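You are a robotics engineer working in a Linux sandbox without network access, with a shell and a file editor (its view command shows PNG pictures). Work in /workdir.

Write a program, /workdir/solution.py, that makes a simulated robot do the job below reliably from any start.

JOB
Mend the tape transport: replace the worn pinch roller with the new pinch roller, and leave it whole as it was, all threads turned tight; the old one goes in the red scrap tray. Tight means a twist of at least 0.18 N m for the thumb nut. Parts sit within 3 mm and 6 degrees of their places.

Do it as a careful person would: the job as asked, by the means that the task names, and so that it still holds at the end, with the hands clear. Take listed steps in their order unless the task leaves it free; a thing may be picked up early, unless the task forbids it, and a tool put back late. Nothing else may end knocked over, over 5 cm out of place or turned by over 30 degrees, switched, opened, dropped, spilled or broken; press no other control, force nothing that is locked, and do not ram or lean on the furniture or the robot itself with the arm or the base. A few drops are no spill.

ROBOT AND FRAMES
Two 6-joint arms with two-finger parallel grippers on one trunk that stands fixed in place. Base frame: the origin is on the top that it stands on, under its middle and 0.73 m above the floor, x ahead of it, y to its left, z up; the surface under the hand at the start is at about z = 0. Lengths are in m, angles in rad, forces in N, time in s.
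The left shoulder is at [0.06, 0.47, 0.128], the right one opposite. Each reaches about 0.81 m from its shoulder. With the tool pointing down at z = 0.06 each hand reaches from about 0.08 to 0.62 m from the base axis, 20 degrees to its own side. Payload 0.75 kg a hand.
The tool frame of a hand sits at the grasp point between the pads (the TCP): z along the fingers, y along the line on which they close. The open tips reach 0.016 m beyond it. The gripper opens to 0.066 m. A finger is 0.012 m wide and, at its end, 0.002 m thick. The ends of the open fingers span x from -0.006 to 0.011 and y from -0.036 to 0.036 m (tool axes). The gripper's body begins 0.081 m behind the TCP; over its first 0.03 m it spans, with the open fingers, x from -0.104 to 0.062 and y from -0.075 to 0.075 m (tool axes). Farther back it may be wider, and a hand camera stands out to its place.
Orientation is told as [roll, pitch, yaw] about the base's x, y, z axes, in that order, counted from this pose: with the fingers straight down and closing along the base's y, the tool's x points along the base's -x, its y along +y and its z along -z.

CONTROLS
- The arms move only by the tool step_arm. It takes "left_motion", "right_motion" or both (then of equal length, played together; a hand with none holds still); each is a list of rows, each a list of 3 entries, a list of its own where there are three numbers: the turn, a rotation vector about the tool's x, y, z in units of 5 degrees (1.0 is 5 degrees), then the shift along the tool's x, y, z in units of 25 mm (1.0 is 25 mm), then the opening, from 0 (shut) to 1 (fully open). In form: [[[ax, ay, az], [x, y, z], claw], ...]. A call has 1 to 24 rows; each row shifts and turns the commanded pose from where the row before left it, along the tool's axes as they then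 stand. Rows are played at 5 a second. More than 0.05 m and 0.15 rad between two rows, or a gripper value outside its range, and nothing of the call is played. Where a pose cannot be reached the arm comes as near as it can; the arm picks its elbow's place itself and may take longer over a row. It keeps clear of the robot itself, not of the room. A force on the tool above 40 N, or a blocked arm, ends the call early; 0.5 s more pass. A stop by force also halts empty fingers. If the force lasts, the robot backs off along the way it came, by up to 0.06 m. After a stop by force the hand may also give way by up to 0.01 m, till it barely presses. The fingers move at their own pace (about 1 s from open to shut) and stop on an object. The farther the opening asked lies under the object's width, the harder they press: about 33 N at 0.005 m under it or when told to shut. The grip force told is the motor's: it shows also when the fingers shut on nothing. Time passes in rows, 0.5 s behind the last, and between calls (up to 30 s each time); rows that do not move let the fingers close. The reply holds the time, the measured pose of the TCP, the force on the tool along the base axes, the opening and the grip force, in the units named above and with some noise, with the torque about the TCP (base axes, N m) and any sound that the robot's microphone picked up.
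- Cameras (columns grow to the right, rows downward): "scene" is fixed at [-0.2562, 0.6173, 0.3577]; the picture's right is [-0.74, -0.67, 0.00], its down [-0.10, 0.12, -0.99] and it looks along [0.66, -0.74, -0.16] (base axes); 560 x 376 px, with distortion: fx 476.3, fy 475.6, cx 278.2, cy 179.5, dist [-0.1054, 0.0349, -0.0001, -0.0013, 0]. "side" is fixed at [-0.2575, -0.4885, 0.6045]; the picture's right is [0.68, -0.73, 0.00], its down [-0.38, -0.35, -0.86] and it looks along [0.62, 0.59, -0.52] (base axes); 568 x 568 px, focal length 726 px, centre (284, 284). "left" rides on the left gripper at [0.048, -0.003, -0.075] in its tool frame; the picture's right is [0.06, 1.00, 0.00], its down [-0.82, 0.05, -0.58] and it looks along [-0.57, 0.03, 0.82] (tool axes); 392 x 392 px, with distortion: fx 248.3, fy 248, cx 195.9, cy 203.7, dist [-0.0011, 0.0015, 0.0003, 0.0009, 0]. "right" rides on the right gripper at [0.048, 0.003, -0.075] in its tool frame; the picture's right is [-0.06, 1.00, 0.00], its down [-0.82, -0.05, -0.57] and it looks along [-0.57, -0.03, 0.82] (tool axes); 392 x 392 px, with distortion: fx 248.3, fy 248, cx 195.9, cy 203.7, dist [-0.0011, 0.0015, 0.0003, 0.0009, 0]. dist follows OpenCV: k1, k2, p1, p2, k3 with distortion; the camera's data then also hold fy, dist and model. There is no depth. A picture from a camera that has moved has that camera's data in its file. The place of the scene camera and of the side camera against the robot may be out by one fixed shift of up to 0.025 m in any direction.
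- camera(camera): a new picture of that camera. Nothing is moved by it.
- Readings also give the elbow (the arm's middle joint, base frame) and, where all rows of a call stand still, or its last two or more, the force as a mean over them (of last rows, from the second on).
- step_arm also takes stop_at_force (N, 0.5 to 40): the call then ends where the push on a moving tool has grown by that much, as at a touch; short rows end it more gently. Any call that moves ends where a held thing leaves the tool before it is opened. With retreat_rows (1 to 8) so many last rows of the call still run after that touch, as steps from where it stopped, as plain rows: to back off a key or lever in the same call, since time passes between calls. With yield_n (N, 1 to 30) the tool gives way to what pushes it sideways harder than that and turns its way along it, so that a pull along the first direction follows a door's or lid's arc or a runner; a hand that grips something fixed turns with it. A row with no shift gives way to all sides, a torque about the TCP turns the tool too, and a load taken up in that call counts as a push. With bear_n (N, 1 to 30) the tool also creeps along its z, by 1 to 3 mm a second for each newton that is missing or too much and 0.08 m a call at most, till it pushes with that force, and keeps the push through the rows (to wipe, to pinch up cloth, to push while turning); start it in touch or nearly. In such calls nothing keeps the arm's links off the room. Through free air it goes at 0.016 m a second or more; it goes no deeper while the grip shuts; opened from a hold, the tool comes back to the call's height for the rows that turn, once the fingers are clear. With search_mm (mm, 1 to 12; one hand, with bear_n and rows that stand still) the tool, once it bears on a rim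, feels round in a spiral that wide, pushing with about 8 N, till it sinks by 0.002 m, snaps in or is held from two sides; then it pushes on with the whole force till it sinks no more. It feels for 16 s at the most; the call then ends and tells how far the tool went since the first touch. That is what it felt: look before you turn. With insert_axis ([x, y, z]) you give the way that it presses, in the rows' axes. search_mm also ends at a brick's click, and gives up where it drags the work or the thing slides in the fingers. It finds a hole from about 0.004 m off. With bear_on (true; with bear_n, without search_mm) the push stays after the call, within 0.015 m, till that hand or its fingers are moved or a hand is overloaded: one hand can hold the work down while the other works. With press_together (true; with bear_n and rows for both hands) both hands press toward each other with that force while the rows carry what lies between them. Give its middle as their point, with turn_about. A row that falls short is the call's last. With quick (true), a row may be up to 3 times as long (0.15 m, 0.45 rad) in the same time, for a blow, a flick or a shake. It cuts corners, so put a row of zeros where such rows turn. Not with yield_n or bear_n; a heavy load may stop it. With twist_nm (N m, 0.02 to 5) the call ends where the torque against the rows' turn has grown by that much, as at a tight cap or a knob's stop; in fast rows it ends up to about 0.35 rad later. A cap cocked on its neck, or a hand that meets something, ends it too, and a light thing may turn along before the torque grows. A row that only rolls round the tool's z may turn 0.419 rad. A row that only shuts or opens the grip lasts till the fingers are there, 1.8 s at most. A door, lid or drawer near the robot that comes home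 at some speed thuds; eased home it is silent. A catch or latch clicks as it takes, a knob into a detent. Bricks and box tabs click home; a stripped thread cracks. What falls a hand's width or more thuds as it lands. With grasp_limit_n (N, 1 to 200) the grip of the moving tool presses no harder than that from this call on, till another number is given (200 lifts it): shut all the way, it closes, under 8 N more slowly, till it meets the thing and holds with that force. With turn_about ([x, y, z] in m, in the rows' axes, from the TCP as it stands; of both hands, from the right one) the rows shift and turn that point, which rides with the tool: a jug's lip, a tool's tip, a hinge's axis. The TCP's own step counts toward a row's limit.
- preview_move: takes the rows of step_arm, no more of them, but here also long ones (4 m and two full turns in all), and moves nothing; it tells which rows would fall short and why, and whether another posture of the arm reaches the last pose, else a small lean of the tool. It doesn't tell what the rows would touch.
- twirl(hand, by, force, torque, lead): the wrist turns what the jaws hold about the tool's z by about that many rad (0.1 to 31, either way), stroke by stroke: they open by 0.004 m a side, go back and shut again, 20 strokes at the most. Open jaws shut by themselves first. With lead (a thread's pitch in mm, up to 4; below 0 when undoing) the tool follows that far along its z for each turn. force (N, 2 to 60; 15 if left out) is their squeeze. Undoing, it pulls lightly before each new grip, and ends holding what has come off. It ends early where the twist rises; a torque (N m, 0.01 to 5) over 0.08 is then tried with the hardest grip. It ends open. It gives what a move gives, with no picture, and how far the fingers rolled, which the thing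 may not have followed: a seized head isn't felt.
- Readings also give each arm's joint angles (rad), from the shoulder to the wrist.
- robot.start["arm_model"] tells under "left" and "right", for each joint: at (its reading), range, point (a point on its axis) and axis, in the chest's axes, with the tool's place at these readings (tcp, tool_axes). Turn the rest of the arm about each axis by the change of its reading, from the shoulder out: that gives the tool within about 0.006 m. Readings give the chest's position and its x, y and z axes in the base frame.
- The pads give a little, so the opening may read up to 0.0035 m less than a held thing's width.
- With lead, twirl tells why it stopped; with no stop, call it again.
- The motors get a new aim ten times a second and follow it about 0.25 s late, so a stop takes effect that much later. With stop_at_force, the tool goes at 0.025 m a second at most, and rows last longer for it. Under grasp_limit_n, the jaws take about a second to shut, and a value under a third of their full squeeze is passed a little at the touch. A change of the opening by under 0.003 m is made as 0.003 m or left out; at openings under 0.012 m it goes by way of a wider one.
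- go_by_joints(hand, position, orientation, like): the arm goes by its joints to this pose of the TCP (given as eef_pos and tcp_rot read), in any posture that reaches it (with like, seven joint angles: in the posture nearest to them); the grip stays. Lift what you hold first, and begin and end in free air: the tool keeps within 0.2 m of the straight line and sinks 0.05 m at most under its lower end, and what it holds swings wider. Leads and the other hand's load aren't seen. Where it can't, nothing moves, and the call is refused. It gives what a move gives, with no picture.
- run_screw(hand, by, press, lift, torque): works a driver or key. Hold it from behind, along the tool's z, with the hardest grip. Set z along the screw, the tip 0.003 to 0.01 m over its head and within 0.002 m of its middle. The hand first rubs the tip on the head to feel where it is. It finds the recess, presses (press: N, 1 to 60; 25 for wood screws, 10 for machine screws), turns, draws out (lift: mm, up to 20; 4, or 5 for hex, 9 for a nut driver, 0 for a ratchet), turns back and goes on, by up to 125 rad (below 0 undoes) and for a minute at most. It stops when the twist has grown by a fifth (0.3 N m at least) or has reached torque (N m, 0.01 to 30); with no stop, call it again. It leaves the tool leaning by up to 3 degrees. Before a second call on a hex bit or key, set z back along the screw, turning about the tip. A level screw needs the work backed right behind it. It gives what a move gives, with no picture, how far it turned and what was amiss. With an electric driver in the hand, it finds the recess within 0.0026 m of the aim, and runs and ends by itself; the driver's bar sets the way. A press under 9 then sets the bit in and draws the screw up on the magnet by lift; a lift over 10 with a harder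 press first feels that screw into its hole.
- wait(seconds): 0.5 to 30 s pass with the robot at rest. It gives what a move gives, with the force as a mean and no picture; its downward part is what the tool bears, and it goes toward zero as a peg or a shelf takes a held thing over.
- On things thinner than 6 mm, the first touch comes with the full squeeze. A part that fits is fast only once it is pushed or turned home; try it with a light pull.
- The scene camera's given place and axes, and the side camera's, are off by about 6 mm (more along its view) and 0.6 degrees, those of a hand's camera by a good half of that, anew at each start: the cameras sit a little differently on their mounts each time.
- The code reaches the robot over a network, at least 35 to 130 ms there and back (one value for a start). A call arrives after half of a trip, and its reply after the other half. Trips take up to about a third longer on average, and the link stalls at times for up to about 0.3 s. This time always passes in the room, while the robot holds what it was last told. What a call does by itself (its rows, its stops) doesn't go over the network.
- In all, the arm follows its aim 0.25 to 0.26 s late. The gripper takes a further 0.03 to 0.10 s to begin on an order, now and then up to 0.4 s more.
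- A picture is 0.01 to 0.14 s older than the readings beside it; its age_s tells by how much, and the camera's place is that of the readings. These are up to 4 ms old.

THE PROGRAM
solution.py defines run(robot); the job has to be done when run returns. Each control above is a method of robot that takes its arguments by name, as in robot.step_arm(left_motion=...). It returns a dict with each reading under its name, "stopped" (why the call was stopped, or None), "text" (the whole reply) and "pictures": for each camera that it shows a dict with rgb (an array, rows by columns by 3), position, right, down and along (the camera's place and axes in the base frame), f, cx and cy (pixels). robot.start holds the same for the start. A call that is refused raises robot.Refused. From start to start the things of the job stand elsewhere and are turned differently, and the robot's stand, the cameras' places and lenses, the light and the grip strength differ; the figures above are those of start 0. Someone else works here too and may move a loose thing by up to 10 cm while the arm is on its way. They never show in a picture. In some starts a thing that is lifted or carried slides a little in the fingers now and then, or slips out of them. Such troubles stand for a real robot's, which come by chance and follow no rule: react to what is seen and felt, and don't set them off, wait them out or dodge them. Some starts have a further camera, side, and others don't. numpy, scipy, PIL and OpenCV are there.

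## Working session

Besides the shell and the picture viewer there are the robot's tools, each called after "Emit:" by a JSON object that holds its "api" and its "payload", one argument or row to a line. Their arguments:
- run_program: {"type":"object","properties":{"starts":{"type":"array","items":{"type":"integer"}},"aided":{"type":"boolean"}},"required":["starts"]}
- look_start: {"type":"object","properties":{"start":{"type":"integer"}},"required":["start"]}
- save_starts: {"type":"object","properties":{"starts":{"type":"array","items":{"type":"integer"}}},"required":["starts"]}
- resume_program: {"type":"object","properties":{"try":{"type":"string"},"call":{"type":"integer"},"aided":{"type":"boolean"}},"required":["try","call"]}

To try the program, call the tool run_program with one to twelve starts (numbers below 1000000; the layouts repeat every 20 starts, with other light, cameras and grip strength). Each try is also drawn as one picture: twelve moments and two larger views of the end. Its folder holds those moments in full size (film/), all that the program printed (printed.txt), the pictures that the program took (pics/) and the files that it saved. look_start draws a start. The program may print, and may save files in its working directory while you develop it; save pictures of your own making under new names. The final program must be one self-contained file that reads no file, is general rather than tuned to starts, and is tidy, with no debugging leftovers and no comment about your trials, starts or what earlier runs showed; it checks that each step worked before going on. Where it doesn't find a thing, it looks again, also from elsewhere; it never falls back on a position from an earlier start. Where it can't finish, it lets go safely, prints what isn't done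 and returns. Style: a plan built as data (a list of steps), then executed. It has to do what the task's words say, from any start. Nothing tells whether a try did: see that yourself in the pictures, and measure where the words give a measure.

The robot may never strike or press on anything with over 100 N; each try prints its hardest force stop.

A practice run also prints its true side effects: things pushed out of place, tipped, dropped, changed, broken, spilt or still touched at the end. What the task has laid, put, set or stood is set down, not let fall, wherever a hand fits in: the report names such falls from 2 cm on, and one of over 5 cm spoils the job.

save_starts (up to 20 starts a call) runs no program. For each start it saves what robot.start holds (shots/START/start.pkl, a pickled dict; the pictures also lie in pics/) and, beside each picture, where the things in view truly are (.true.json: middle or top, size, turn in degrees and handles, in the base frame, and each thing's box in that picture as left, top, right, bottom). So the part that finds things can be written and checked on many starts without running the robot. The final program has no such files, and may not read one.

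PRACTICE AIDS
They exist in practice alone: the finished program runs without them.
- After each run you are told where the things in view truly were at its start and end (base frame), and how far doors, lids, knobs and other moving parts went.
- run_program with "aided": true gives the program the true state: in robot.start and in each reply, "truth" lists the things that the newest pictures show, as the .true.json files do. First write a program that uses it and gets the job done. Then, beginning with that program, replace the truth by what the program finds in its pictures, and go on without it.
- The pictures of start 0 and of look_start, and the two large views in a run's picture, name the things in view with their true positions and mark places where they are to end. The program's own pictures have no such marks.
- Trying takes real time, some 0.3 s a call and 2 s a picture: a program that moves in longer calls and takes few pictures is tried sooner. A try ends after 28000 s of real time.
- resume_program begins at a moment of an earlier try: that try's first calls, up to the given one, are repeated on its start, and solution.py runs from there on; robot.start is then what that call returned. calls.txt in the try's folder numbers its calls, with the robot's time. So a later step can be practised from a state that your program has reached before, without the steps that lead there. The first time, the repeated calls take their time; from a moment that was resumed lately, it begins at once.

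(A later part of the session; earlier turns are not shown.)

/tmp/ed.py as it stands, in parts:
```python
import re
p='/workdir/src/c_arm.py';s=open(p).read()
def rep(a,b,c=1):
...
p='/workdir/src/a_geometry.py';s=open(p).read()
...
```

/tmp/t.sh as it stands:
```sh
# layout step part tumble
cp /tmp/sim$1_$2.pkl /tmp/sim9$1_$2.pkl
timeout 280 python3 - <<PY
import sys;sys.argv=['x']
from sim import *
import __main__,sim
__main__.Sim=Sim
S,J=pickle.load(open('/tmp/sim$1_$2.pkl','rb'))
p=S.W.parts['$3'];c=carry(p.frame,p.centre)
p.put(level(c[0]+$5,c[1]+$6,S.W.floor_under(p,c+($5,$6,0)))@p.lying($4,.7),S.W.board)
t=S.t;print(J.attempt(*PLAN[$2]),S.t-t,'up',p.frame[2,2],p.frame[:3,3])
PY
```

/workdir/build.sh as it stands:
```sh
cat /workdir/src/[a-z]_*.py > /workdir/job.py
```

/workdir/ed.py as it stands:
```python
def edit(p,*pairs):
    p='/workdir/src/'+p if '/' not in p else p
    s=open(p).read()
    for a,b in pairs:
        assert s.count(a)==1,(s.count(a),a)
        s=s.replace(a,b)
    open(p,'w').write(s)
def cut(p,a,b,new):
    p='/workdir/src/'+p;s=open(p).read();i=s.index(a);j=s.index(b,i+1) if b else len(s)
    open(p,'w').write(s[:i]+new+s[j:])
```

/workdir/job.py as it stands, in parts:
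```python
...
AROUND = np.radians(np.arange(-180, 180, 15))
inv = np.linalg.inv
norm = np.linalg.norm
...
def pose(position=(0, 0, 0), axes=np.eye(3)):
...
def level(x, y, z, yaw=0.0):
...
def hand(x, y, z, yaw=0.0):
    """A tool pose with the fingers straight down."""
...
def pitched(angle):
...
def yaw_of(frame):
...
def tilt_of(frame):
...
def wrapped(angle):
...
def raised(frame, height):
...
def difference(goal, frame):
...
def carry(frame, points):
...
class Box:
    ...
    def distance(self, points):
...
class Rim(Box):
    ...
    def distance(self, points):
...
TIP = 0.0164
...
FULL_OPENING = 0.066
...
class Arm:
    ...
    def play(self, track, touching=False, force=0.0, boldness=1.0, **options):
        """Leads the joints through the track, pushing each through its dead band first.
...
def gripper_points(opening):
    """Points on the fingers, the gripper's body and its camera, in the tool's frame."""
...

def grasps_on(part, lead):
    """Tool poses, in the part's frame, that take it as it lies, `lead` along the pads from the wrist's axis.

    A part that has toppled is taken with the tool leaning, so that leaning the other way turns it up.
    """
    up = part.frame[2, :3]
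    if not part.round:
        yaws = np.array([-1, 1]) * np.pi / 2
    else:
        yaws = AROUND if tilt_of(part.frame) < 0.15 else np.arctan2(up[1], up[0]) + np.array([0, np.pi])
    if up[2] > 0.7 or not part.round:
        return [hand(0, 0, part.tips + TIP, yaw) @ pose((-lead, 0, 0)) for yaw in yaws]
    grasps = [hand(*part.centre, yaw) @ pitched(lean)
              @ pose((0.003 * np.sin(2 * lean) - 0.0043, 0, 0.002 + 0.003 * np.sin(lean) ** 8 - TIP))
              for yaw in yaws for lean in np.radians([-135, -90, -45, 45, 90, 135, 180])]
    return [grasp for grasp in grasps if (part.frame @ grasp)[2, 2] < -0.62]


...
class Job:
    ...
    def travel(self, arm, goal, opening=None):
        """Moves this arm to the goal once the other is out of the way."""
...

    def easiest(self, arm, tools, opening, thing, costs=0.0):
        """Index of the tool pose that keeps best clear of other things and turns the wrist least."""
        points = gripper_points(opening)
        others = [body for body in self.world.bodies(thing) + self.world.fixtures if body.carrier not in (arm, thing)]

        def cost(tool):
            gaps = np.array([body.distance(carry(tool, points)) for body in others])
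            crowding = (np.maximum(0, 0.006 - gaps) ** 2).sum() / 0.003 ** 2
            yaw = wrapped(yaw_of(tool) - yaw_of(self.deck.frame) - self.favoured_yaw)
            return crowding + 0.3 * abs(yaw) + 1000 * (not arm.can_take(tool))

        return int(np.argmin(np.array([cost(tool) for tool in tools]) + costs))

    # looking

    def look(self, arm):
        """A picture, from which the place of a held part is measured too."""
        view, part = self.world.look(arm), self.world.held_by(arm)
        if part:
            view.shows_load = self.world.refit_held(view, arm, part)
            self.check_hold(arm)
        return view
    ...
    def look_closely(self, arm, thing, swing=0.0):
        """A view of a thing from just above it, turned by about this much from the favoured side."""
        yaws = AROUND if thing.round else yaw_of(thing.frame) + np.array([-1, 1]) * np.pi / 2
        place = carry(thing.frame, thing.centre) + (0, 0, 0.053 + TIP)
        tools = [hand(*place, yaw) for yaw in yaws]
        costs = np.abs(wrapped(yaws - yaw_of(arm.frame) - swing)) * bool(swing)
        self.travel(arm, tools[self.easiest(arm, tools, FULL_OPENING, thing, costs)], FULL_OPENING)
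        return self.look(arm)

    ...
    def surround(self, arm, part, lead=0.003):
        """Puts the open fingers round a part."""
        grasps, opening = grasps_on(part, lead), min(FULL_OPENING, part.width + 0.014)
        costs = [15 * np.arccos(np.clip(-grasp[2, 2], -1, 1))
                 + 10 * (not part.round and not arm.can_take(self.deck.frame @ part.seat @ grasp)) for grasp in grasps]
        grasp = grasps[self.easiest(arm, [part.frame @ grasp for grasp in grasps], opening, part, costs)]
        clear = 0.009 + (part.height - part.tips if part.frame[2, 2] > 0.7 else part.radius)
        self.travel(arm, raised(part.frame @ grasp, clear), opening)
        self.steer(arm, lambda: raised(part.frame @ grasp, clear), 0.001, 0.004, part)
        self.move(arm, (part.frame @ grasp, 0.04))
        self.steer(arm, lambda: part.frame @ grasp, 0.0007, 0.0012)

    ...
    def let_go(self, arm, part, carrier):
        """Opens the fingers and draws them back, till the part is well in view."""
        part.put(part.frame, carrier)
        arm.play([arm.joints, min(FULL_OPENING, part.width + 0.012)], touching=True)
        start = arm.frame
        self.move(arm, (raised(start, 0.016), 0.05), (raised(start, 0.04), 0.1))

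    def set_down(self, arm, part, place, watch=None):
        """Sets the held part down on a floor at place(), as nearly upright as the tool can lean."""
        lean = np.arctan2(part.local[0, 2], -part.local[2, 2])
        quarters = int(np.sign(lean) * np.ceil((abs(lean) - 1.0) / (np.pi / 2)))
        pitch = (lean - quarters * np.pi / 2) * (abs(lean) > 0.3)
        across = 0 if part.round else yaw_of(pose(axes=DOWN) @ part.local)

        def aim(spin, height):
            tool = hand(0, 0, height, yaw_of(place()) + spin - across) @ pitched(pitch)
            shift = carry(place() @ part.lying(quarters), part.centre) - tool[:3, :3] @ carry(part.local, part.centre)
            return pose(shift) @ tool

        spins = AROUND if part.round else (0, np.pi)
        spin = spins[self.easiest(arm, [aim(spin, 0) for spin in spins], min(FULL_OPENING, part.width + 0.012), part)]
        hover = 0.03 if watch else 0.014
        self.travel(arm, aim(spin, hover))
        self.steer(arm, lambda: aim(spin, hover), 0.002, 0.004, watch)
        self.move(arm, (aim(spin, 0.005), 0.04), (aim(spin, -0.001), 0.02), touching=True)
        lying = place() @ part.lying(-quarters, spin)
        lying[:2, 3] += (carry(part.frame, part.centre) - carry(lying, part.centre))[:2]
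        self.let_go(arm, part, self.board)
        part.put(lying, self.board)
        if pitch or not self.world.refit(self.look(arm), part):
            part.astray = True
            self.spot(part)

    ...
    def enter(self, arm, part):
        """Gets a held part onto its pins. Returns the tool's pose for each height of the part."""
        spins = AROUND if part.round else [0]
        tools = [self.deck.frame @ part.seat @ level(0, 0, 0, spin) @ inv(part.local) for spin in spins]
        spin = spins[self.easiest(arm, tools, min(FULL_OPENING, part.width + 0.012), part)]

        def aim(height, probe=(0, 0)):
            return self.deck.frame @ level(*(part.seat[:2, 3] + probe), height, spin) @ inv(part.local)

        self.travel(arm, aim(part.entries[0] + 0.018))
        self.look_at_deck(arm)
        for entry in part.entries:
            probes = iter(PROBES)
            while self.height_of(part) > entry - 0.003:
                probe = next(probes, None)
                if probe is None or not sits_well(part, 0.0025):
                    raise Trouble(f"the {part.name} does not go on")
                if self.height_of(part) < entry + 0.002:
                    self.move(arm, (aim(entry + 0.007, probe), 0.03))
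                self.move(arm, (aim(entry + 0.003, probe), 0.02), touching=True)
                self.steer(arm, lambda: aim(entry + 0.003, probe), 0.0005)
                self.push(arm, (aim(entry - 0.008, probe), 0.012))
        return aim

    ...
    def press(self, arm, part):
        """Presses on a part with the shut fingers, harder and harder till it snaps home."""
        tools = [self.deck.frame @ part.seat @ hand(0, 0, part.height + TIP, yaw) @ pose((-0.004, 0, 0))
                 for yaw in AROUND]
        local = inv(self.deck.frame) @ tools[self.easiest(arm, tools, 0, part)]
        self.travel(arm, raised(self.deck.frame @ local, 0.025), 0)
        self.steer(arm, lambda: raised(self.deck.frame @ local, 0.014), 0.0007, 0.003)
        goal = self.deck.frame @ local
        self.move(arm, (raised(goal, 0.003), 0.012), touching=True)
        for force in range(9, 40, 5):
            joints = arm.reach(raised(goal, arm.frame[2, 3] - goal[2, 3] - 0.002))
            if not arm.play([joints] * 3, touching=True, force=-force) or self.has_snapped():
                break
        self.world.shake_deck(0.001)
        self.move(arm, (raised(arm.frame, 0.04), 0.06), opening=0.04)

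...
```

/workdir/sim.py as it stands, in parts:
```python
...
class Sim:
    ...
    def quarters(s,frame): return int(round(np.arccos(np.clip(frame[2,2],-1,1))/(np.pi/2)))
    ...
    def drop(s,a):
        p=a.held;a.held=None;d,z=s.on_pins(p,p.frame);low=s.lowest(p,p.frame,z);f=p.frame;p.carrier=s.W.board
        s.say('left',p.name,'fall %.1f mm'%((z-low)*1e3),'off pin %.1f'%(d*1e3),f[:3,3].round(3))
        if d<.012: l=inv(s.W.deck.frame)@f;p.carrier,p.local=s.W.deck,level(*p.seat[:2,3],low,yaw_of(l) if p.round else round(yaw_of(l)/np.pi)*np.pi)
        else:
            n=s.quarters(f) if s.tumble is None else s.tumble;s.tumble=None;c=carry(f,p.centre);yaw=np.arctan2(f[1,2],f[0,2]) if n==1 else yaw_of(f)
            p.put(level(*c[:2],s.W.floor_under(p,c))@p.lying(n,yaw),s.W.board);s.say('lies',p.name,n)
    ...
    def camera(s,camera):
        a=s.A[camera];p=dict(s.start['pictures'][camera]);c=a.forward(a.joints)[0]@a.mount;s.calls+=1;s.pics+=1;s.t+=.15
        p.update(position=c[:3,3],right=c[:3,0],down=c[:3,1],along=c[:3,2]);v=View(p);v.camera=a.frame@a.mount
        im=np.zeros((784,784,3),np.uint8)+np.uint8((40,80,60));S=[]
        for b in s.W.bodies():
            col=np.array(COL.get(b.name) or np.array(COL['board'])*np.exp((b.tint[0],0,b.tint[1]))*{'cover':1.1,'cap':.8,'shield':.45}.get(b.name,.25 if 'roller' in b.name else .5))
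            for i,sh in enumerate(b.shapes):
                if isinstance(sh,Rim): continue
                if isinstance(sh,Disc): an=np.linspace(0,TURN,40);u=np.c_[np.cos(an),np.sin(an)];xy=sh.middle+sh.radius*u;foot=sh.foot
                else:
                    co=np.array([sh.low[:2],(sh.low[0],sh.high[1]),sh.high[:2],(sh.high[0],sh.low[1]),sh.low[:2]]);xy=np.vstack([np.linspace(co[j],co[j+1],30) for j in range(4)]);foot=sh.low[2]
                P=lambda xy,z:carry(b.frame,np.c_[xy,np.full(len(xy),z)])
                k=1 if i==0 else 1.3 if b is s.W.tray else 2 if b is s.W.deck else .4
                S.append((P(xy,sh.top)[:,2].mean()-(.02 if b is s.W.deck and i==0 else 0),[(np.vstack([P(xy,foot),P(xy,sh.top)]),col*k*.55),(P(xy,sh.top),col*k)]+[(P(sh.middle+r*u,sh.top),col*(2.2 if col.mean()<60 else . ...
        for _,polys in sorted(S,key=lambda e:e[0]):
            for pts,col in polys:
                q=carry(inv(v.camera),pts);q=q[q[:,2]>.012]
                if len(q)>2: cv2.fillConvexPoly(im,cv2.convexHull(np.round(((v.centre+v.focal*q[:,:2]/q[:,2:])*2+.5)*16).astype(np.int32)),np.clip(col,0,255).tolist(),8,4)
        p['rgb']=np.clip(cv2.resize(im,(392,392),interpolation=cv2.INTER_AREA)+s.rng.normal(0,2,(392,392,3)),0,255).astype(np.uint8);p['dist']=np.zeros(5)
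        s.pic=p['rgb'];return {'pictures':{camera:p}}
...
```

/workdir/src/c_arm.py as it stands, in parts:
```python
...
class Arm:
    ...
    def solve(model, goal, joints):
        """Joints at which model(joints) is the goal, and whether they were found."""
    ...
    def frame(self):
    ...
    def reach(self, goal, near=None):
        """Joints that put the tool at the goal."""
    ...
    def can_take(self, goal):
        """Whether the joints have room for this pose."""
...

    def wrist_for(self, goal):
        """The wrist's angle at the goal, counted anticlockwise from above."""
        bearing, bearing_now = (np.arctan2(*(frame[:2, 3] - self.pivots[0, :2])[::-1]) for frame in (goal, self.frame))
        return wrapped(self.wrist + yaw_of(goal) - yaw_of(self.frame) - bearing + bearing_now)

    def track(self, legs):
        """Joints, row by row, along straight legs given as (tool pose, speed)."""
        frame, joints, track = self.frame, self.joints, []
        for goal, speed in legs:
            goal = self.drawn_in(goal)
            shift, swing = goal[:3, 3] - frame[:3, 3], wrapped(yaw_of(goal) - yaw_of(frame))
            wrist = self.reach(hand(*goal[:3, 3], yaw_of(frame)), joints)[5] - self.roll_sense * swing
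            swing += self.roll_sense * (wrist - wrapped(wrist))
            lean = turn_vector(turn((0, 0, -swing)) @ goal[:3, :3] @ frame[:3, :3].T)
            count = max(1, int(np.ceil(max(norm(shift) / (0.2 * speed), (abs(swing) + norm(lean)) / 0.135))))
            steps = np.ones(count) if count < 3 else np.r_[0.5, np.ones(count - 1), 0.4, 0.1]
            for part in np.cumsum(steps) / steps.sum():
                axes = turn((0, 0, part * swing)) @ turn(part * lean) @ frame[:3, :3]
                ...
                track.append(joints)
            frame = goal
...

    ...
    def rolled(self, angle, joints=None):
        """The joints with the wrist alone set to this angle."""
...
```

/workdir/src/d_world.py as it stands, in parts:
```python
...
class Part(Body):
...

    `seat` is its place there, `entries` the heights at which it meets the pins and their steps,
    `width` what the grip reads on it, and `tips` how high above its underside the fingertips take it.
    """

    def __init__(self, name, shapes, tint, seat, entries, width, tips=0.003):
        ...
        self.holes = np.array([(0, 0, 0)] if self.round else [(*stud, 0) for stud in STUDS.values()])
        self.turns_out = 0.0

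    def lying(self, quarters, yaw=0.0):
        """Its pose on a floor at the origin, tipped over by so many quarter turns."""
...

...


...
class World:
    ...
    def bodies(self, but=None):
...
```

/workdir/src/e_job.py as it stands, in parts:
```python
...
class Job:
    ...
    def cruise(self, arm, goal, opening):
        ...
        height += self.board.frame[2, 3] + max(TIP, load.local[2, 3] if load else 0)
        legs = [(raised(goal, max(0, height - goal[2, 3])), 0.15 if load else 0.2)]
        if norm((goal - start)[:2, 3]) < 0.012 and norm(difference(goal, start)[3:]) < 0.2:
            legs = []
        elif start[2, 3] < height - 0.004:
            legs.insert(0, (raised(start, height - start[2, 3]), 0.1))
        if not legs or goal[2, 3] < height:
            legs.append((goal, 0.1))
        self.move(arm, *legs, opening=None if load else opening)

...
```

```bash
cd /workdir && python3 - <<'EOF'
from ed import *
edit('c_arm.py',('''        bearing, bearing_now = (np.arctan2(*(frame[:2, 3] - self.pivots[0, :2])[::-1]) for frame in (goal, self.frame))
        return wrapped(self.wrist + yaw_of(goal) - yaw_of(self.frame) - bearing + bearing_now)
''','''        return wrapped(self.wrist + yaw_of(goal) - yaw_of(self.frame) - self.bearing(goal) + self.bearing(self.frame))
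'''),('''    def wrist_for(self, goal):''','''    def bearing(self, frame):
        x, y = frame[:2, 3] - self.pivots[0, :2]
        return np.arctan2(y, x)

    def wrist_for(self, goal):'''),
('''            wrist = self.reach(hand(*goal[:3, 3], yaw_of(frame)), joints)[5] - self.roll_sense * swing
            swing += self.roll_sense * (wrist - wrapped(wrist))
''','''            wrist = swing - self.roll_sense * joints[5] - self.bearing(goal) + self.bearing(frame)
            swing += wrapped(wrist) - wrist
'''))
EOF
sh build.sh; export OMP_NUM_THREADS=1; python3 - <<'EOF'
import sys;sys.argv=['x']
from sim import *
import __main__
__main__.Sim=Sim
np.set_printoptions(precision=3,suppress=True,linewidth=200)
S,J=pickle.load(open('/tmp/sim0_17.pkl','rb'))
a=J.arms['left'];print(a.limits)
for pos in((.207,.11),(.207,.3),(.207,-.05),(.455,.3)):
  for yaw in np.radians(np.arange(-180,180,45)):
    for z in(.03,.17):
        g=hand(*pos,z,yaw)@pitched(np.pi/4);q,ok=a.solve(a.true_pose,g,a.rolled(a.wrist_for(g)));print(pos,int(np.degrees(yaw)),z,ok,a.can_take(g),q,end=' | ')
    print()
EOF
```

```text
[[-3.054  3.054]
 [-1.815  1.222]
 [ 0.035  3.107]
 [-3.054  3.054]
 [-1.833  2.199]
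 [-3.054  3.054]]
(0.207, 0.11) -180 0.03 True True [ 1.546  0.347  2.047 -0.98   1.027 -0.927] | (0.207, 0.11) -180 0.17 True True [ 1.547  0.083  1.87  -0.825  1.304 -1.305] | 
(0.207, 0.11) -135 0.03 True True [ 1.461  0.6    1.585 -0.58   1.54  -0.687] | (0.207, 0.11) -135 0.17 True True [ 1.461  0.405  1.405 -0.605  1.852 -0.898] | 
(0.207, 0.11) -90 0.03 True True [ 1.278  0.78   1.241 -0.21   1.89  -0.268] | (0.207, 0.11) -90 0.17 True False [ 1.278  0.631  1.027 -0.255  2.244 -0.362] | 
(0.207, 0.11) -45 0.03 True True [1.071 0.779 1.244 0.216 1.888 0.278] | (0.207, 0.11) -45 0.17 True False [1.071 0.629 1.03  0.262 2.241 0.375] | 
(0.207, 0.11) 0 0.03 True True [0.889 0.597 1.591 0.586 1.533 0.695] | (0.207, 0.11) 0 0.17 True True [0.889 0.401 1.411 0.609 1.845 0.907] | 
(0.207, 0.11) 45 0.03 True True [0.805 0.344 2.053 0.988 1.019 0.933] | (0.207, 0.11) 45 0.17 True True [0.805 0.078 1.875 0.828 1.296 1.315] | 
(0.207, 0.11) 90 0.03 True True [0.973 0.126 2.416 1.781 0.424 0.901] | (0.207, 0.11) 90 0.17 True True [ 0.973 -0.22   2.212  0.768  0.612  2.028] | 
(0.207, 0.11) 135 0.03 True True [ 1.383  0.128  2.413 -1.76   0.433 -0.906] | (0.207, 0.11) 135 0.17 True True [ 1.384 -0.217  2.209 -0.776  0.622 -2.007] | 
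(0.207, 0.3) -180 0.03 True True [ 1.528 -0.112  2.743 -1.138  0.902 -0.681] | (0.207, 0.3) -180 0.17 True True [ 1.528 -0.563  2.479 -0.82   1.317 -1.346] | 
(0.207, 0.3) -135 0.03 True True [ 1.39   0.149  2.38  -0.663  1.23  -0.525] | (0.207, 0.3) -135 0.17 True True [ 1.39  -0.187  2.18  -0.619  1.664 -0.847] | 
(0.207, 0.3) -90 0.03 True True [ 1.122  0.31   2.112 -0.308  1.472 -0.286] | (0.207, 0.3) -90 0.17 True True [ 1.122  0.033  1.932 -0.324  1.906 -0.428] | 
(0.207, 0.3) -45 0.03 True True [0.823 0.359 2.025 0.032 1.554 0.033] | (0.207, 0.3) -45 0.17 True True [0.823 0.099 1.848 0.035 1.99  0.047] | 
(0.207, 0.3) 0 0.03 True True [0.526 0.287 2.15  0.372 1.436 0.342] | (0.207, 0.3) 0 0.17 True True [0.526 0.004 1.968 0.385 1.87  0.513] | 
(0.207, 0.3) 45 0.03 True True [0.271 0.108 2.443 0.738 1.174 0.562] | (0.207, 0.3) 45 0.17 True True [ 0.271 -0.245  2.235  0.667  1.607  0.928] | 
(0.207, 0.3) 90 0.03 True True [ 0.189 -0.175  2.81   1.259  0.826  0.716] | (0.207, 0.3) 90 0.17 True True [ 0.189 -0.649  2.527  0.831  1.229  1.486] | 
(0.207, 0.3) 135 0.03 True False [ 0.972 -0.444  3.015 -2.538  0.254 -0.449] | (0.207, 0.3) 135 0.17 True False [ 0.973 -0.957  2.65  -0.217  0.697 -2.832] | 
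(0.207, -0.05) -180 0.03 True True [ 1.552  0.773  1.254 -0.841  1.257 -1.244] | (0.207, -0.05) -180 0.17 True True [ 1.552  0.623  1.042 -0.787  1.508 -1.513] | 
(0.207, -0.05) -135 0.03 False False [ 1.487  1.258  0.302 -0.628  2.075 -1.014] | (0.207, -0.05) -135 0.17 False False [ 1.487  1.116  0.15  -0.707  2.325 -1.188] | 
(0.207, -0.05) -90 0.03 False False [ 1.343  1.369  0.085 -0.174  2.458 -0.273] | (0.207, -0.05) -90 0.17 False False [ 1.339  1.159  0.101 -0.165  2.637 -0.275] | 
(0.207, -0.05) -45 0.03 False False [1.184 1.368 0.087 0.329 2.408 0.523] | (0.207, -0.05) -45 0.17 False False [1.181 1.155 0.102 0.322 2.593 0.549] | 
(0.207, -0.05) 0 0.03 True False [1.058 1.133 0.548 0.696 1.848 1.126] | (0.207, -0.05) 0 0.17 False False [1.058 1.127 0.102 0.819 2.188 1.448] | 
(0.207, -0.05) 45 0.03 True True [1.033 0.671 1.45  0.93  1.033 1.317] | (0.207, -0.05) 45 0.17 True True [1.033 0.493 1.261 0.801 1.273 1.623] | 
(0.207, -0.05) 90 0.03 True False [1.193 0.458 1.849 1.252 0.282 1.635] | (0.207, -0.05) 90 0.17 True False [1.194 0.226 1.675 0.509 0.562 2.432] | 
(0.207, -0.05) 135 0.03 True True [ 1.451  0.498  1.774 -1.172  0.509 -1.503] | (0.207, -0.05) 135 0.17 True True [ 1.451  0.277  1.6   -0.713  0.749 -2.057] | 
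(0.455, 0.3) -180 0.03 True True [ 0.582  0.222  2.261 -1.646  0.416 -1.045] | (0.455, 0.3) -180 0.17 True True [ 0.583 -0.086  2.072 -0.762  0.616 -2.032] | 
(0.455, 0.3) -135 0.03 True True [ 0.733  0.441  1.878 -0.957  1.053 -1.012] | (0.455, 0.3) -135 0.17 True True [ 0.733  0.205  1.705 -0.821  1.314 -1.357] | 
(0.455, 0.3) -90 0.03 True True [ 0.659  0.717  1.362 -0.589  1.62  -0.756] | (0.455, 0.3) -90 0.17 True True [ 0.66   0.551  1.165 -0.629  1.92  -0.968] | 
(0.455, 0.3) -45 0.03 True False [ 0.492  0.941  0.927 -0.224  2.039 -0.304] | (0.455, 0.3) -45 0.17 True False [ 0.492  0.861  0.608 -0.305  2.425 -0.435] | 
(0.455, 0.3) 0 0.03 True False [0.3   0.936 0.937 0.24  2.03  0.328] | (0.455, 0.3) 0 0.17 True False [0.3   0.852 0.625 0.323 2.411 0.464] | 
(0.455, 0.3) 45 0.03 True True [0.134 0.707 1.381 0.601 1.601 0.772] | (0.455, 0.3) 45 0.17 True True [0.134 0.539 1.185 0.638 1.899 0.985] | 
(0.455, 0.3) 90 0.03 True True [0.066 0.431 1.895 0.974 1.031 1.022] | (0.455, 0.3) 90 0.17 True True [0.066 0.192 1.721 0.827 1.291 1.376] | 
(0.455, 0.3) 135 0.03 True True [0.227 0.217 2.269 1.691 0.392 1.033] | (0.455, 0.3) 135 0.17 True True [ 0.227 -0.092  2.079  0.741  0.591  2.081] | 
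```

```bash
cd /workdir && python3 - <<'EOF'
from ed import *
edit('e_job.py',('''        legs = [(raised(goal, max(0, height - goal[2, 3])), 0.15 if load else 0.2)]
        if norm((goal - start)[:2, 3]) < 0.012 and norm(difference(goal, start)[3:]) < 0.2:
            legs = []
        elif start[2, 3] < height - 0.004:
            legs.insert(0, (raised(start, height - start[2, 3]), 0.1))
        if not legs or goal[2, 3] < height:
            legs.append((goal, 0.1))
''','''        up, over = (hand(*end[:2, 3], max(height, end[2, 3]), yaw_of(end)) for end in (start, goal))
        legs = [(up, 0.1)] * int(norm(difference(up, start) * np.repeat([1, 0.04], 3)) > 0.004)
        legs += [(over, 0.15 if load else 0.2)] + [(goal, 0.1)] * (not np.allclose(over, goal))
        if norm((goal - start)[:2, 3]) < 0.012 and norm(difference(goal, start)[3:]) < 0.2:
            legs = [(goal, 0.1)]
'''))
s=open('sim.py').read()
a=s.index("                S.append((P(xy,sh.top)");b=s.index("        for _,polys in sorted")
s=s[:a]+'''                near=sh.top if carry(inv(b.frame),v.camera[:3,3])[2]>foot or b is s.W.deck else foot
                key=P(xy,near)[:,2].mean()-(.02 if b is s.W.deck and i==0 else 0)
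                if abs(b.frame[2,2])<.5: key=carry(b.frame,b.centre)[2]-.01*norm(P(xy,near).mean(0)-v.camera[:3,3])
                S.append((key,[(np.vstack([P(xy,foot),P(xy,sh.top)]),col*k*.55),(P(xy,near),col*k)]+[(P(sh.middle+r*u,near),col*(2.2 if col.mean()<60 else .3)) for r in getattr(sh,'rings',())]))
'''+s[b:]
s=s.replace("k=1 if i==0 else 1.3 if b is s.W.tray else 2 if b is s.W.deck else .4","k=1 if i==0 else 1.3 if b is s.W.tray else 2 if b is s.W.deck else .75")
s=s.replace("n=s.quarters(f) if s.tumble is None else s.tumble;","n=s.quarters(f) if s.tumble is None else s.tumble;n=0 if n==2 and len(p.shapes)==1 else n;")
open('sim.py','w').write(s)
EOF
sh build.sh; export OMP_NUM_THREADS=1; sed -i 's/timeout 280/timeout 200/; s/^t=S.t;print/import harness as H;H.L=H.Log(S,0,"\/tmp\/l$2.txt");H.J=J;H.install();[setattr(a,"robot",H.L) for a in J.arms.values()];t=S.t;print/' /tmp/t.sh
(sh /tmp/t.sh 0 17 'right spacer' 1 0 -0.05; sh /tmp/t.sh 0 13 'cap' 2 0 0.07) > /tmp/o1 2>&1 & (sh /tmp/t.sh 0 20 'right nut' 2 0 -0.1;  sh /tmp/t.sh 0 15 'worn roller' 1 -0.06 0.0) > /tmp/o2 2>&1; wait; cat /tmp/o1 /tmp/o2
```

```text
   sim t=576 took right spacer [ 6.2 -0.   9.6]
   sim t=592 left right spacer fall -0.0 mm off pin 142.0 [0.2 0.1 0. ]
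   sim t=592 lies right spacer 0
   sim t=607 took right spacer [ 3.1  0.  19.8]
   sim t=627 left right spacer fall -0.0 mm off pin 0.3 [0.3 0.  0.1]
True 70.55000000001155 up 1.0 [0.3 0.  0.1]
   sim t=437 took cap [ 3.7 -0.  11.6]
   sim t=453 left cap fall -0.0 mm off pin 170.5 [ 0.2 -0.1  0. ]
   sim t=453 lies cap 1
   sim t=470 took cap [ 8.7  0.  12.2]
   sim t=478 left cap fall 0.0 mm off pin 169.4 [ 0.2 -0.1  0. ]
   sim t=478 lies cap 1
   sim t=486 took cap [ 8.8  0.  12.1]
   sim t=493 left cap fall 0.0 mm off pin 169.9 [ 0.2 -0.1  0. ]
   sim t=493 lies cap 1
   sim t=502 took cap [ 8.7 -0.  12.2]
   sim t=508 left cap fall 0.0 mm off pin 169.7 [ 0.2 -0.1  0. ]
   sim t=508 lies cap 1
   sim t=517 took cap [ 8.7 -0.  12.1]
   sim t=524 left cap fall 0.0 mm off pin 169.5 [ 0.2 -0.1  0. ]
   sim t=524 lies cap 1
   sim t=532 took cap [ 8.7 -0.  12.1]
   sim t=539 left cap fall 0.0 mm off pin 169.8 [ 0.2 -0.1  0. ]
   sim t=539 lies cap 1
put_on cap: the cap cannot be gripped well
   sim t=556 took cap [ 8.9  0.  12. ]
   sim t=566 left cap fall 0.0 mm off pin 170.8 [ 0.2 -0.1  0. ]
   sim t=566 lies cap 1
   sim t=586 took cap [-2.3  0.  18.6]
   sim t=601 left cap fall -0.0 mm off pin 166.5 [ 0.2 -0.1  0. ]
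   sim t=601 lies cap 0
   sim t=620 took cap [ 2.7  0.  19.9]
   sim t=636 left cap fall -0.0 mm off pin 0.6 [0.3 0.1 0.1]
True 215.30000000001633 up 1.0 [0.3 0.1 0.1]
   sim t=669 took right nut [0.5 0.  8.2]
   sim t=683 left right nut fall -0.0 mm off pin 160.4 [0.2 0.3 0. ]
   sim t=683 lies right nut 1
   sim t=699 took right nut [-5.5  0.  21.4]
   sim t=712 left right nut fall -0.0 mm off pin 167.6 [0.2 0.3 0. ]
   sim t=712 lies right nut 0
   sim t=724 took right nut [ 3.   0.  19.8]
   sim t=742 left right nut fall -0.0 mm off pin 0.4 [0.3 0.  0.1]
   sim t=745 took right nut [ 0.1  0.  16.7]
True 110.20000000001812 up 0.9999171394043489 [0.3 0.  0.1]
   sim t=518 took worn roller [-3.8  0.  11.9]
   sim t=532 left worn roller fall 0.0 mm off pin 292.2 [ 0.2 -0.2  0. ]
   sim t=532 lies worn roller 1
   sim t=544 took worn roller [-4.6 -0.  20.5]
   sim t=556 left worn roller fall -0.0 mm off pin 295.4 [ 0.2 -0.2  0. ]
   sim t=556 lies worn roller 0
   sim t=568 took worn roller [ 2.9  0.  19.9]
   sim t=582 left worn roller fall 0.0 mm off pin 260.8 [ 0.4 -0.2  0. ]
   sim t=582 lies worn roller 0
True 87.80000000001041 up 1.0 [ 0.4 -0.2  0. ]
```

```bash
cd /workdir && python3 - <<'EOF'
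from ed import *
cut('e_job.py','    def easiest(self, arm','    # looking','''    def effort(self, arm, tool, opening, thing):
        """What a tool pose costs in nearness to other things and in turning away from the favoured side."""
        points = carry(tool, gripper_points(opening))
        others = [body for body in self.world.bodies(thing) + self.world.fixtures if body.carrier not in (arm, thing)]
        gaps = np.array([body.distance(points) for body in others])
        crowding = (np.maximum(0, 0.006 - gaps) ** 2).sum() / 0.003 ** 2
        yaw = wrapped(yaw_of(tool) - yaw_of(self.deck.frame) - self.favoured_yaw)
        return crowding + 0.3 * abs(yaw) + 1000 * (not arm.can_take(tool))

    def best_grasp(self, arm, part, frame, lead=0.003):
        """The cost and the pose, in the part's frame, of the best grasp on a part that lies like this."""
        def cost(grasp):
            askew = np.arccos(np.clip(-grasp[2, 2], -1, 1))
            stranded = not part.round and not arm.can_take(self.deck.frame @ part.seat @ grasp)
            return self.effort(arm, frame @ grasp, part.span, part) + 40 * askew + 10 * stranded

        return min(((cost(grasp), grasp) for grasp in grasps_on(part, frame, lead)), key=lambda pair: pair[0])

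''')
edit('e_job.py',
('def grasps_on(part, lead):\n    """Tool poses, in the part\'s frame, that take it as it lies, `lead`','def grasps_on(part, frame, lead):\n    """Tool poses, in the part\'s frame, that take it at this pose, `lead`'),
('    up = part.frame[2, :3]\n','    up = frame[2, :3]\n'),('AROUND if tilt_of(part.frame) < 0.15','AROUND if tilt_of(frame) < 0.15'),
('if (part.frame @ grasp)[2, 2] < -0.62]','if (frame @ grasp)[2, 2] < -0.62]'),
('''        yaws = AROUND if thing.round else yaw_of(thing.frame) + np.array([-1, 1]) * np.pi / 2
        place = carry(thing.frame, thing.centre) + (0, 0, 0.053 + TIP)
        tools = [hand(*place, yaw) for yaw in yaws]
        costs = np.abs(wrapped(yaws - yaw_of(arm.frame) - swing)) * bool(swing)
        self.travel(arm, tools[self.easiest(arm, tools, FULL_OPENING, thing, costs)], FULL_OPENING)
''','''        def cost(tool):
            miss = abs(wrapped(yaw_of(tool) - yaw_of(arm.frame) - swing))
            return self.effort(arm, tool, FULL_OPENING, thing) + miss * bool(swing)

        yaws = AROUND if thing.round else yaw_of(thing.frame) + np.array([-1, 1]) * np.pi / 2
        place = carry(thing.frame, thing.centre) + (0, 0, 0.053 + TIP)
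        self.travel(arm, min((hand(*place, yaw) for yaw in yaws), key=cost), FULL_OPENING)
'''),
('''        grasps, opening = grasps_on(part, lead), min(FULL_OPENING, part.width + 0.014)
        costs = [15 * np.arccos(np.clip(-grasp[2, 2], -1, 1))
                 + 10 * (not part.round and not arm.can_take(self.deck.frame @ part.seat @ grasp)) for grasp in grasps]
        grasp = grasps[self.easiest(arm, [part.frame @ grasp for grasp in grasps], opening, part, costs)]
''','''        _, grasp = self.best_grasp(arm, part, part.frame, lead)
'''),('raised(part.frame @ grasp, clear), opening)','raised(part.frame @ grasp, clear), part.span)'),
('arm.play([arm.joints, min(FULL_OPENING, part.width + 0.012)], touching=True)','arm.play([arm.joints, part.span], touching=True)'),
('''        spins = AROUND if part.round else (0, np.pi)
        spin = spins[self.easiest(arm, [aim(spin, 0) for spin in spins], min(FULL_OPENING, part.width + 0.012), part)]
''','''        def cost(spin):
            next_grasp = self.best_grasp(arm, part, place() @ part.lying(-quarters, spin))[0] if quarters else 0
            return self.effort(arm, aim(spin, 0), part.span, part) + next_grasp

        spin = min(AROUND if part.round else (0, np.pi), key=cost)
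'''),
('''        spins = AROUND if part.round else [0]
        tools = [self.deck.frame @ part.seat @ level(0, 0, 0, spin) @ inv(part.local) for spin in spins]
        spin = spins[self.easiest(arm, tools, min(FULL_OPENING, part.width + 0.012), part)]

        def aim(height, probe=(0, 0)):
            return self.deck.frame @ level(*(part.seat[:2, 3] + probe), height, spin) @ inv(part.local)

''','''        def cost(spin):
            return self.effort(arm, self.deck.frame @ part.seat @ level(0, 0, 0, spin) @ inv(part.local), part.span, part)

        def aim(height, probe=(0, 0)):
            return self.deck.frame @ level(*(part.seat[:2, 3] + probe), height, spin) @ inv(part.local)

        spin = min(AROUND if part.round else [0], key=cost)
'''),
('''        tools = [self.deck.frame @ part.seat @ hand(0, 0, part.height + TIP, yaw) @ pose((-0.004, 0, 0))
                 for yaw in AROUND]
        local = inv(self.deck.frame) @ tools[self.easiest(arm, tools, 0, part)]
''','''        local = min((part.seat @ hand(0, 0, part.height + TIP, yaw) @ pose((-0.004, 0, 0)) for yaw in AROUND),
                    key=lambda local: self.effort(arm, self.deck.frame @ local, 0, part))
'''))
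edit('d_world.py',('''        self.turns_out = 0.0
''','''        self.span, self.turns_out = min(FULL_OPENING, width + 0.013), 0.0
'''),('''high above its underside the fingertips take it.
''','''high above its underside the fingertips take it.
    The fingers open to its `span` to pass it.
'''))
edit('e_job.py',('''            return self.effort(arm, self.deck.frame @ part.seat @ level(0, 0, 0, spin) @ inv(part.local), part.span, part)
''','''            tool = self.deck.frame @ part.seat @ level(0, 0, 0, spin) @ inv(part.local)
            return self.effort(arm, tool, part.span, part)
'''))
EOF
sh build.sh; grep -n "easiest" job.py; export OMP_NUM_THREADS=1; python3 sim.py 0 > /tmp/o0 2>&1; grep -v "sim t.*\(took\|lies\|left\)" /tmp/o0 | tail -32
python3 - <<'EOF'
import sys;sys.argv=['x']
from sim import *
import __main__
__main__.Sim=Sim
np.set_printoptions(precision=3,suppress=True,linewidth=200)
S,J=pickle.load(open('/tmp/sim0_17.pkl','rb'))
a=J.arms['left']
for n in('cap','right spacer','left nut','worn roller'):
  p=J.parts[n]
  for q in(1,2):
    print(n,q,[ '%d:%.0f/%.0f'%(np.degrees(yaw),*(lambda c,g:(c-40*np.arccos(-g[2,2]),np.degrees(np.arccos(-g[2,2]))))(*J.best_grasp(a,p,J.board.frame@level(-.128,-.1,.009)@p.lying(q,yaw)))) for yaw in AROUND[::3]])
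EOF
```

```text
0 find_transport True t 19 calls 11 pics 5 cpu 4
1 find_loose scrap tray True t 7 calls 3 pics 1 cpu 1
2 find_loose new roller True t 3 calls 2 pics 1 cpu 1
3 unscrew left nut True t 74 calls 31 pics 10 cpu 2
4 lay_aside left nut True t 12 calls 7 pics 2 cpu 1
5 unscrew right nut True t 76 calls 31 pics 10 cpu 2
6 lay_aside right nut True t 15 calls 7 pics 2 cpu 1
7 lay_aside cover True t 28 calls 18 pics 5 cpu 1
8 lay_aside left spacer True t 24 calls 16 pics 5 cpu 1
9 lay_aside right spacer True t 29 calls 18 pics 5 cpu 1
10 lay_aside shield True t 28 calls 18 pics 5 cpu 1
11 pull_off worn roller cap True t 32 calls 24 pics 6 cpu 1
12 put_on new roller True t 65 calls 45 pics 17 cpu 3
13 put_on cap True t 29 calls 23 pics 8 cpu 1
14 push_home cap True t 11 calls 10 pics 3 cpu 0
15 scrap worn roller True t 32 calls 19 pics 7 cpu 1
16 put_on shield True t 32 calls 24 pics 10 cpu 2
17 put_on right spacer True t 32 calls 23 pics 10 cpu 2
18 put_on left spacer True t 31 calls 23 pics 10 cpu 2
19 put_on cover True t 29 calls 21 pics 9 cpu 1
20 start_nut right nut True t 47 calls 26 pics 9 cpu 2
21 tighten right nut True t 98 calls 51 pics 7 cpu 1
22 start_nut left nut True t 45 calls 25 pics 9 cpu 1
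23 tighten left nut True t 98 calls 51 pics 7 cpu 2
24 clear_hands True t 4 calls 1 pics 0 cpu 0
898.8500000000406 528 163 {'left nut': np.float64(-0.018512650430956193), 'right nut': np.float64(-0.01640111883818523)} {'right nut': np.float64(0.35838111669690775), 'left nut': np.float64(0.36887008817910233)} True
cap 1 ['-180:1/45', '-135:0/90', '-90:0/90', '-45:0/90', '0:0/90', '45:0/90', '90:0/90', '135:1/45']
cap 2 ['-180:3/135', '-135:3/135', '-90:3/135', '-45:3/135', '0:3/135', '45:3/135', '90:3/135', '135:3/135']
right spacer 1 ['-180:9/45', '-135:5/90', '-90:5/90', '-45:5/90', '0:5/90', '45:5/90', '90:5/90', '135:9/45']
right spacer 2 ['-180:2/135', '-135:2/135', '-90:2/135', '-45:2/135', '0:2/135', '45:2/135', '90:2/135', '135:2/135']
left nut 1 ['-180:0/45', '-135:0/90', '-90:0/90', '-45:0/90', '0:0/90', '45:0/90', '90:0/90', '135:0/45']
left nut 2 ['-180:8/135', '-135:8/135', '-90:8/135', '-45:8/135', '0:8/135', '45:8/135', '90:8/135', '135:8/135']
worn roller 1 ['-180:0/45', '-135:0/90', '-90:0/90', '-45:0/90', '0:0/90', '45:0/90', '90:0/90', '135:0/45']
worn roller 2 ['-180:0/135', '-135:0/135', '-90:0/135', '-45:0/135', '0:0/135', '45:0/135', '90:0/135', '135:0/135']
```

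```bash
cd /workdir && cat solution.py
```

```text
import sys; sys.path.insert(0,'/workdir')
import harness
def run(robot):
    harness.main(robot)
```

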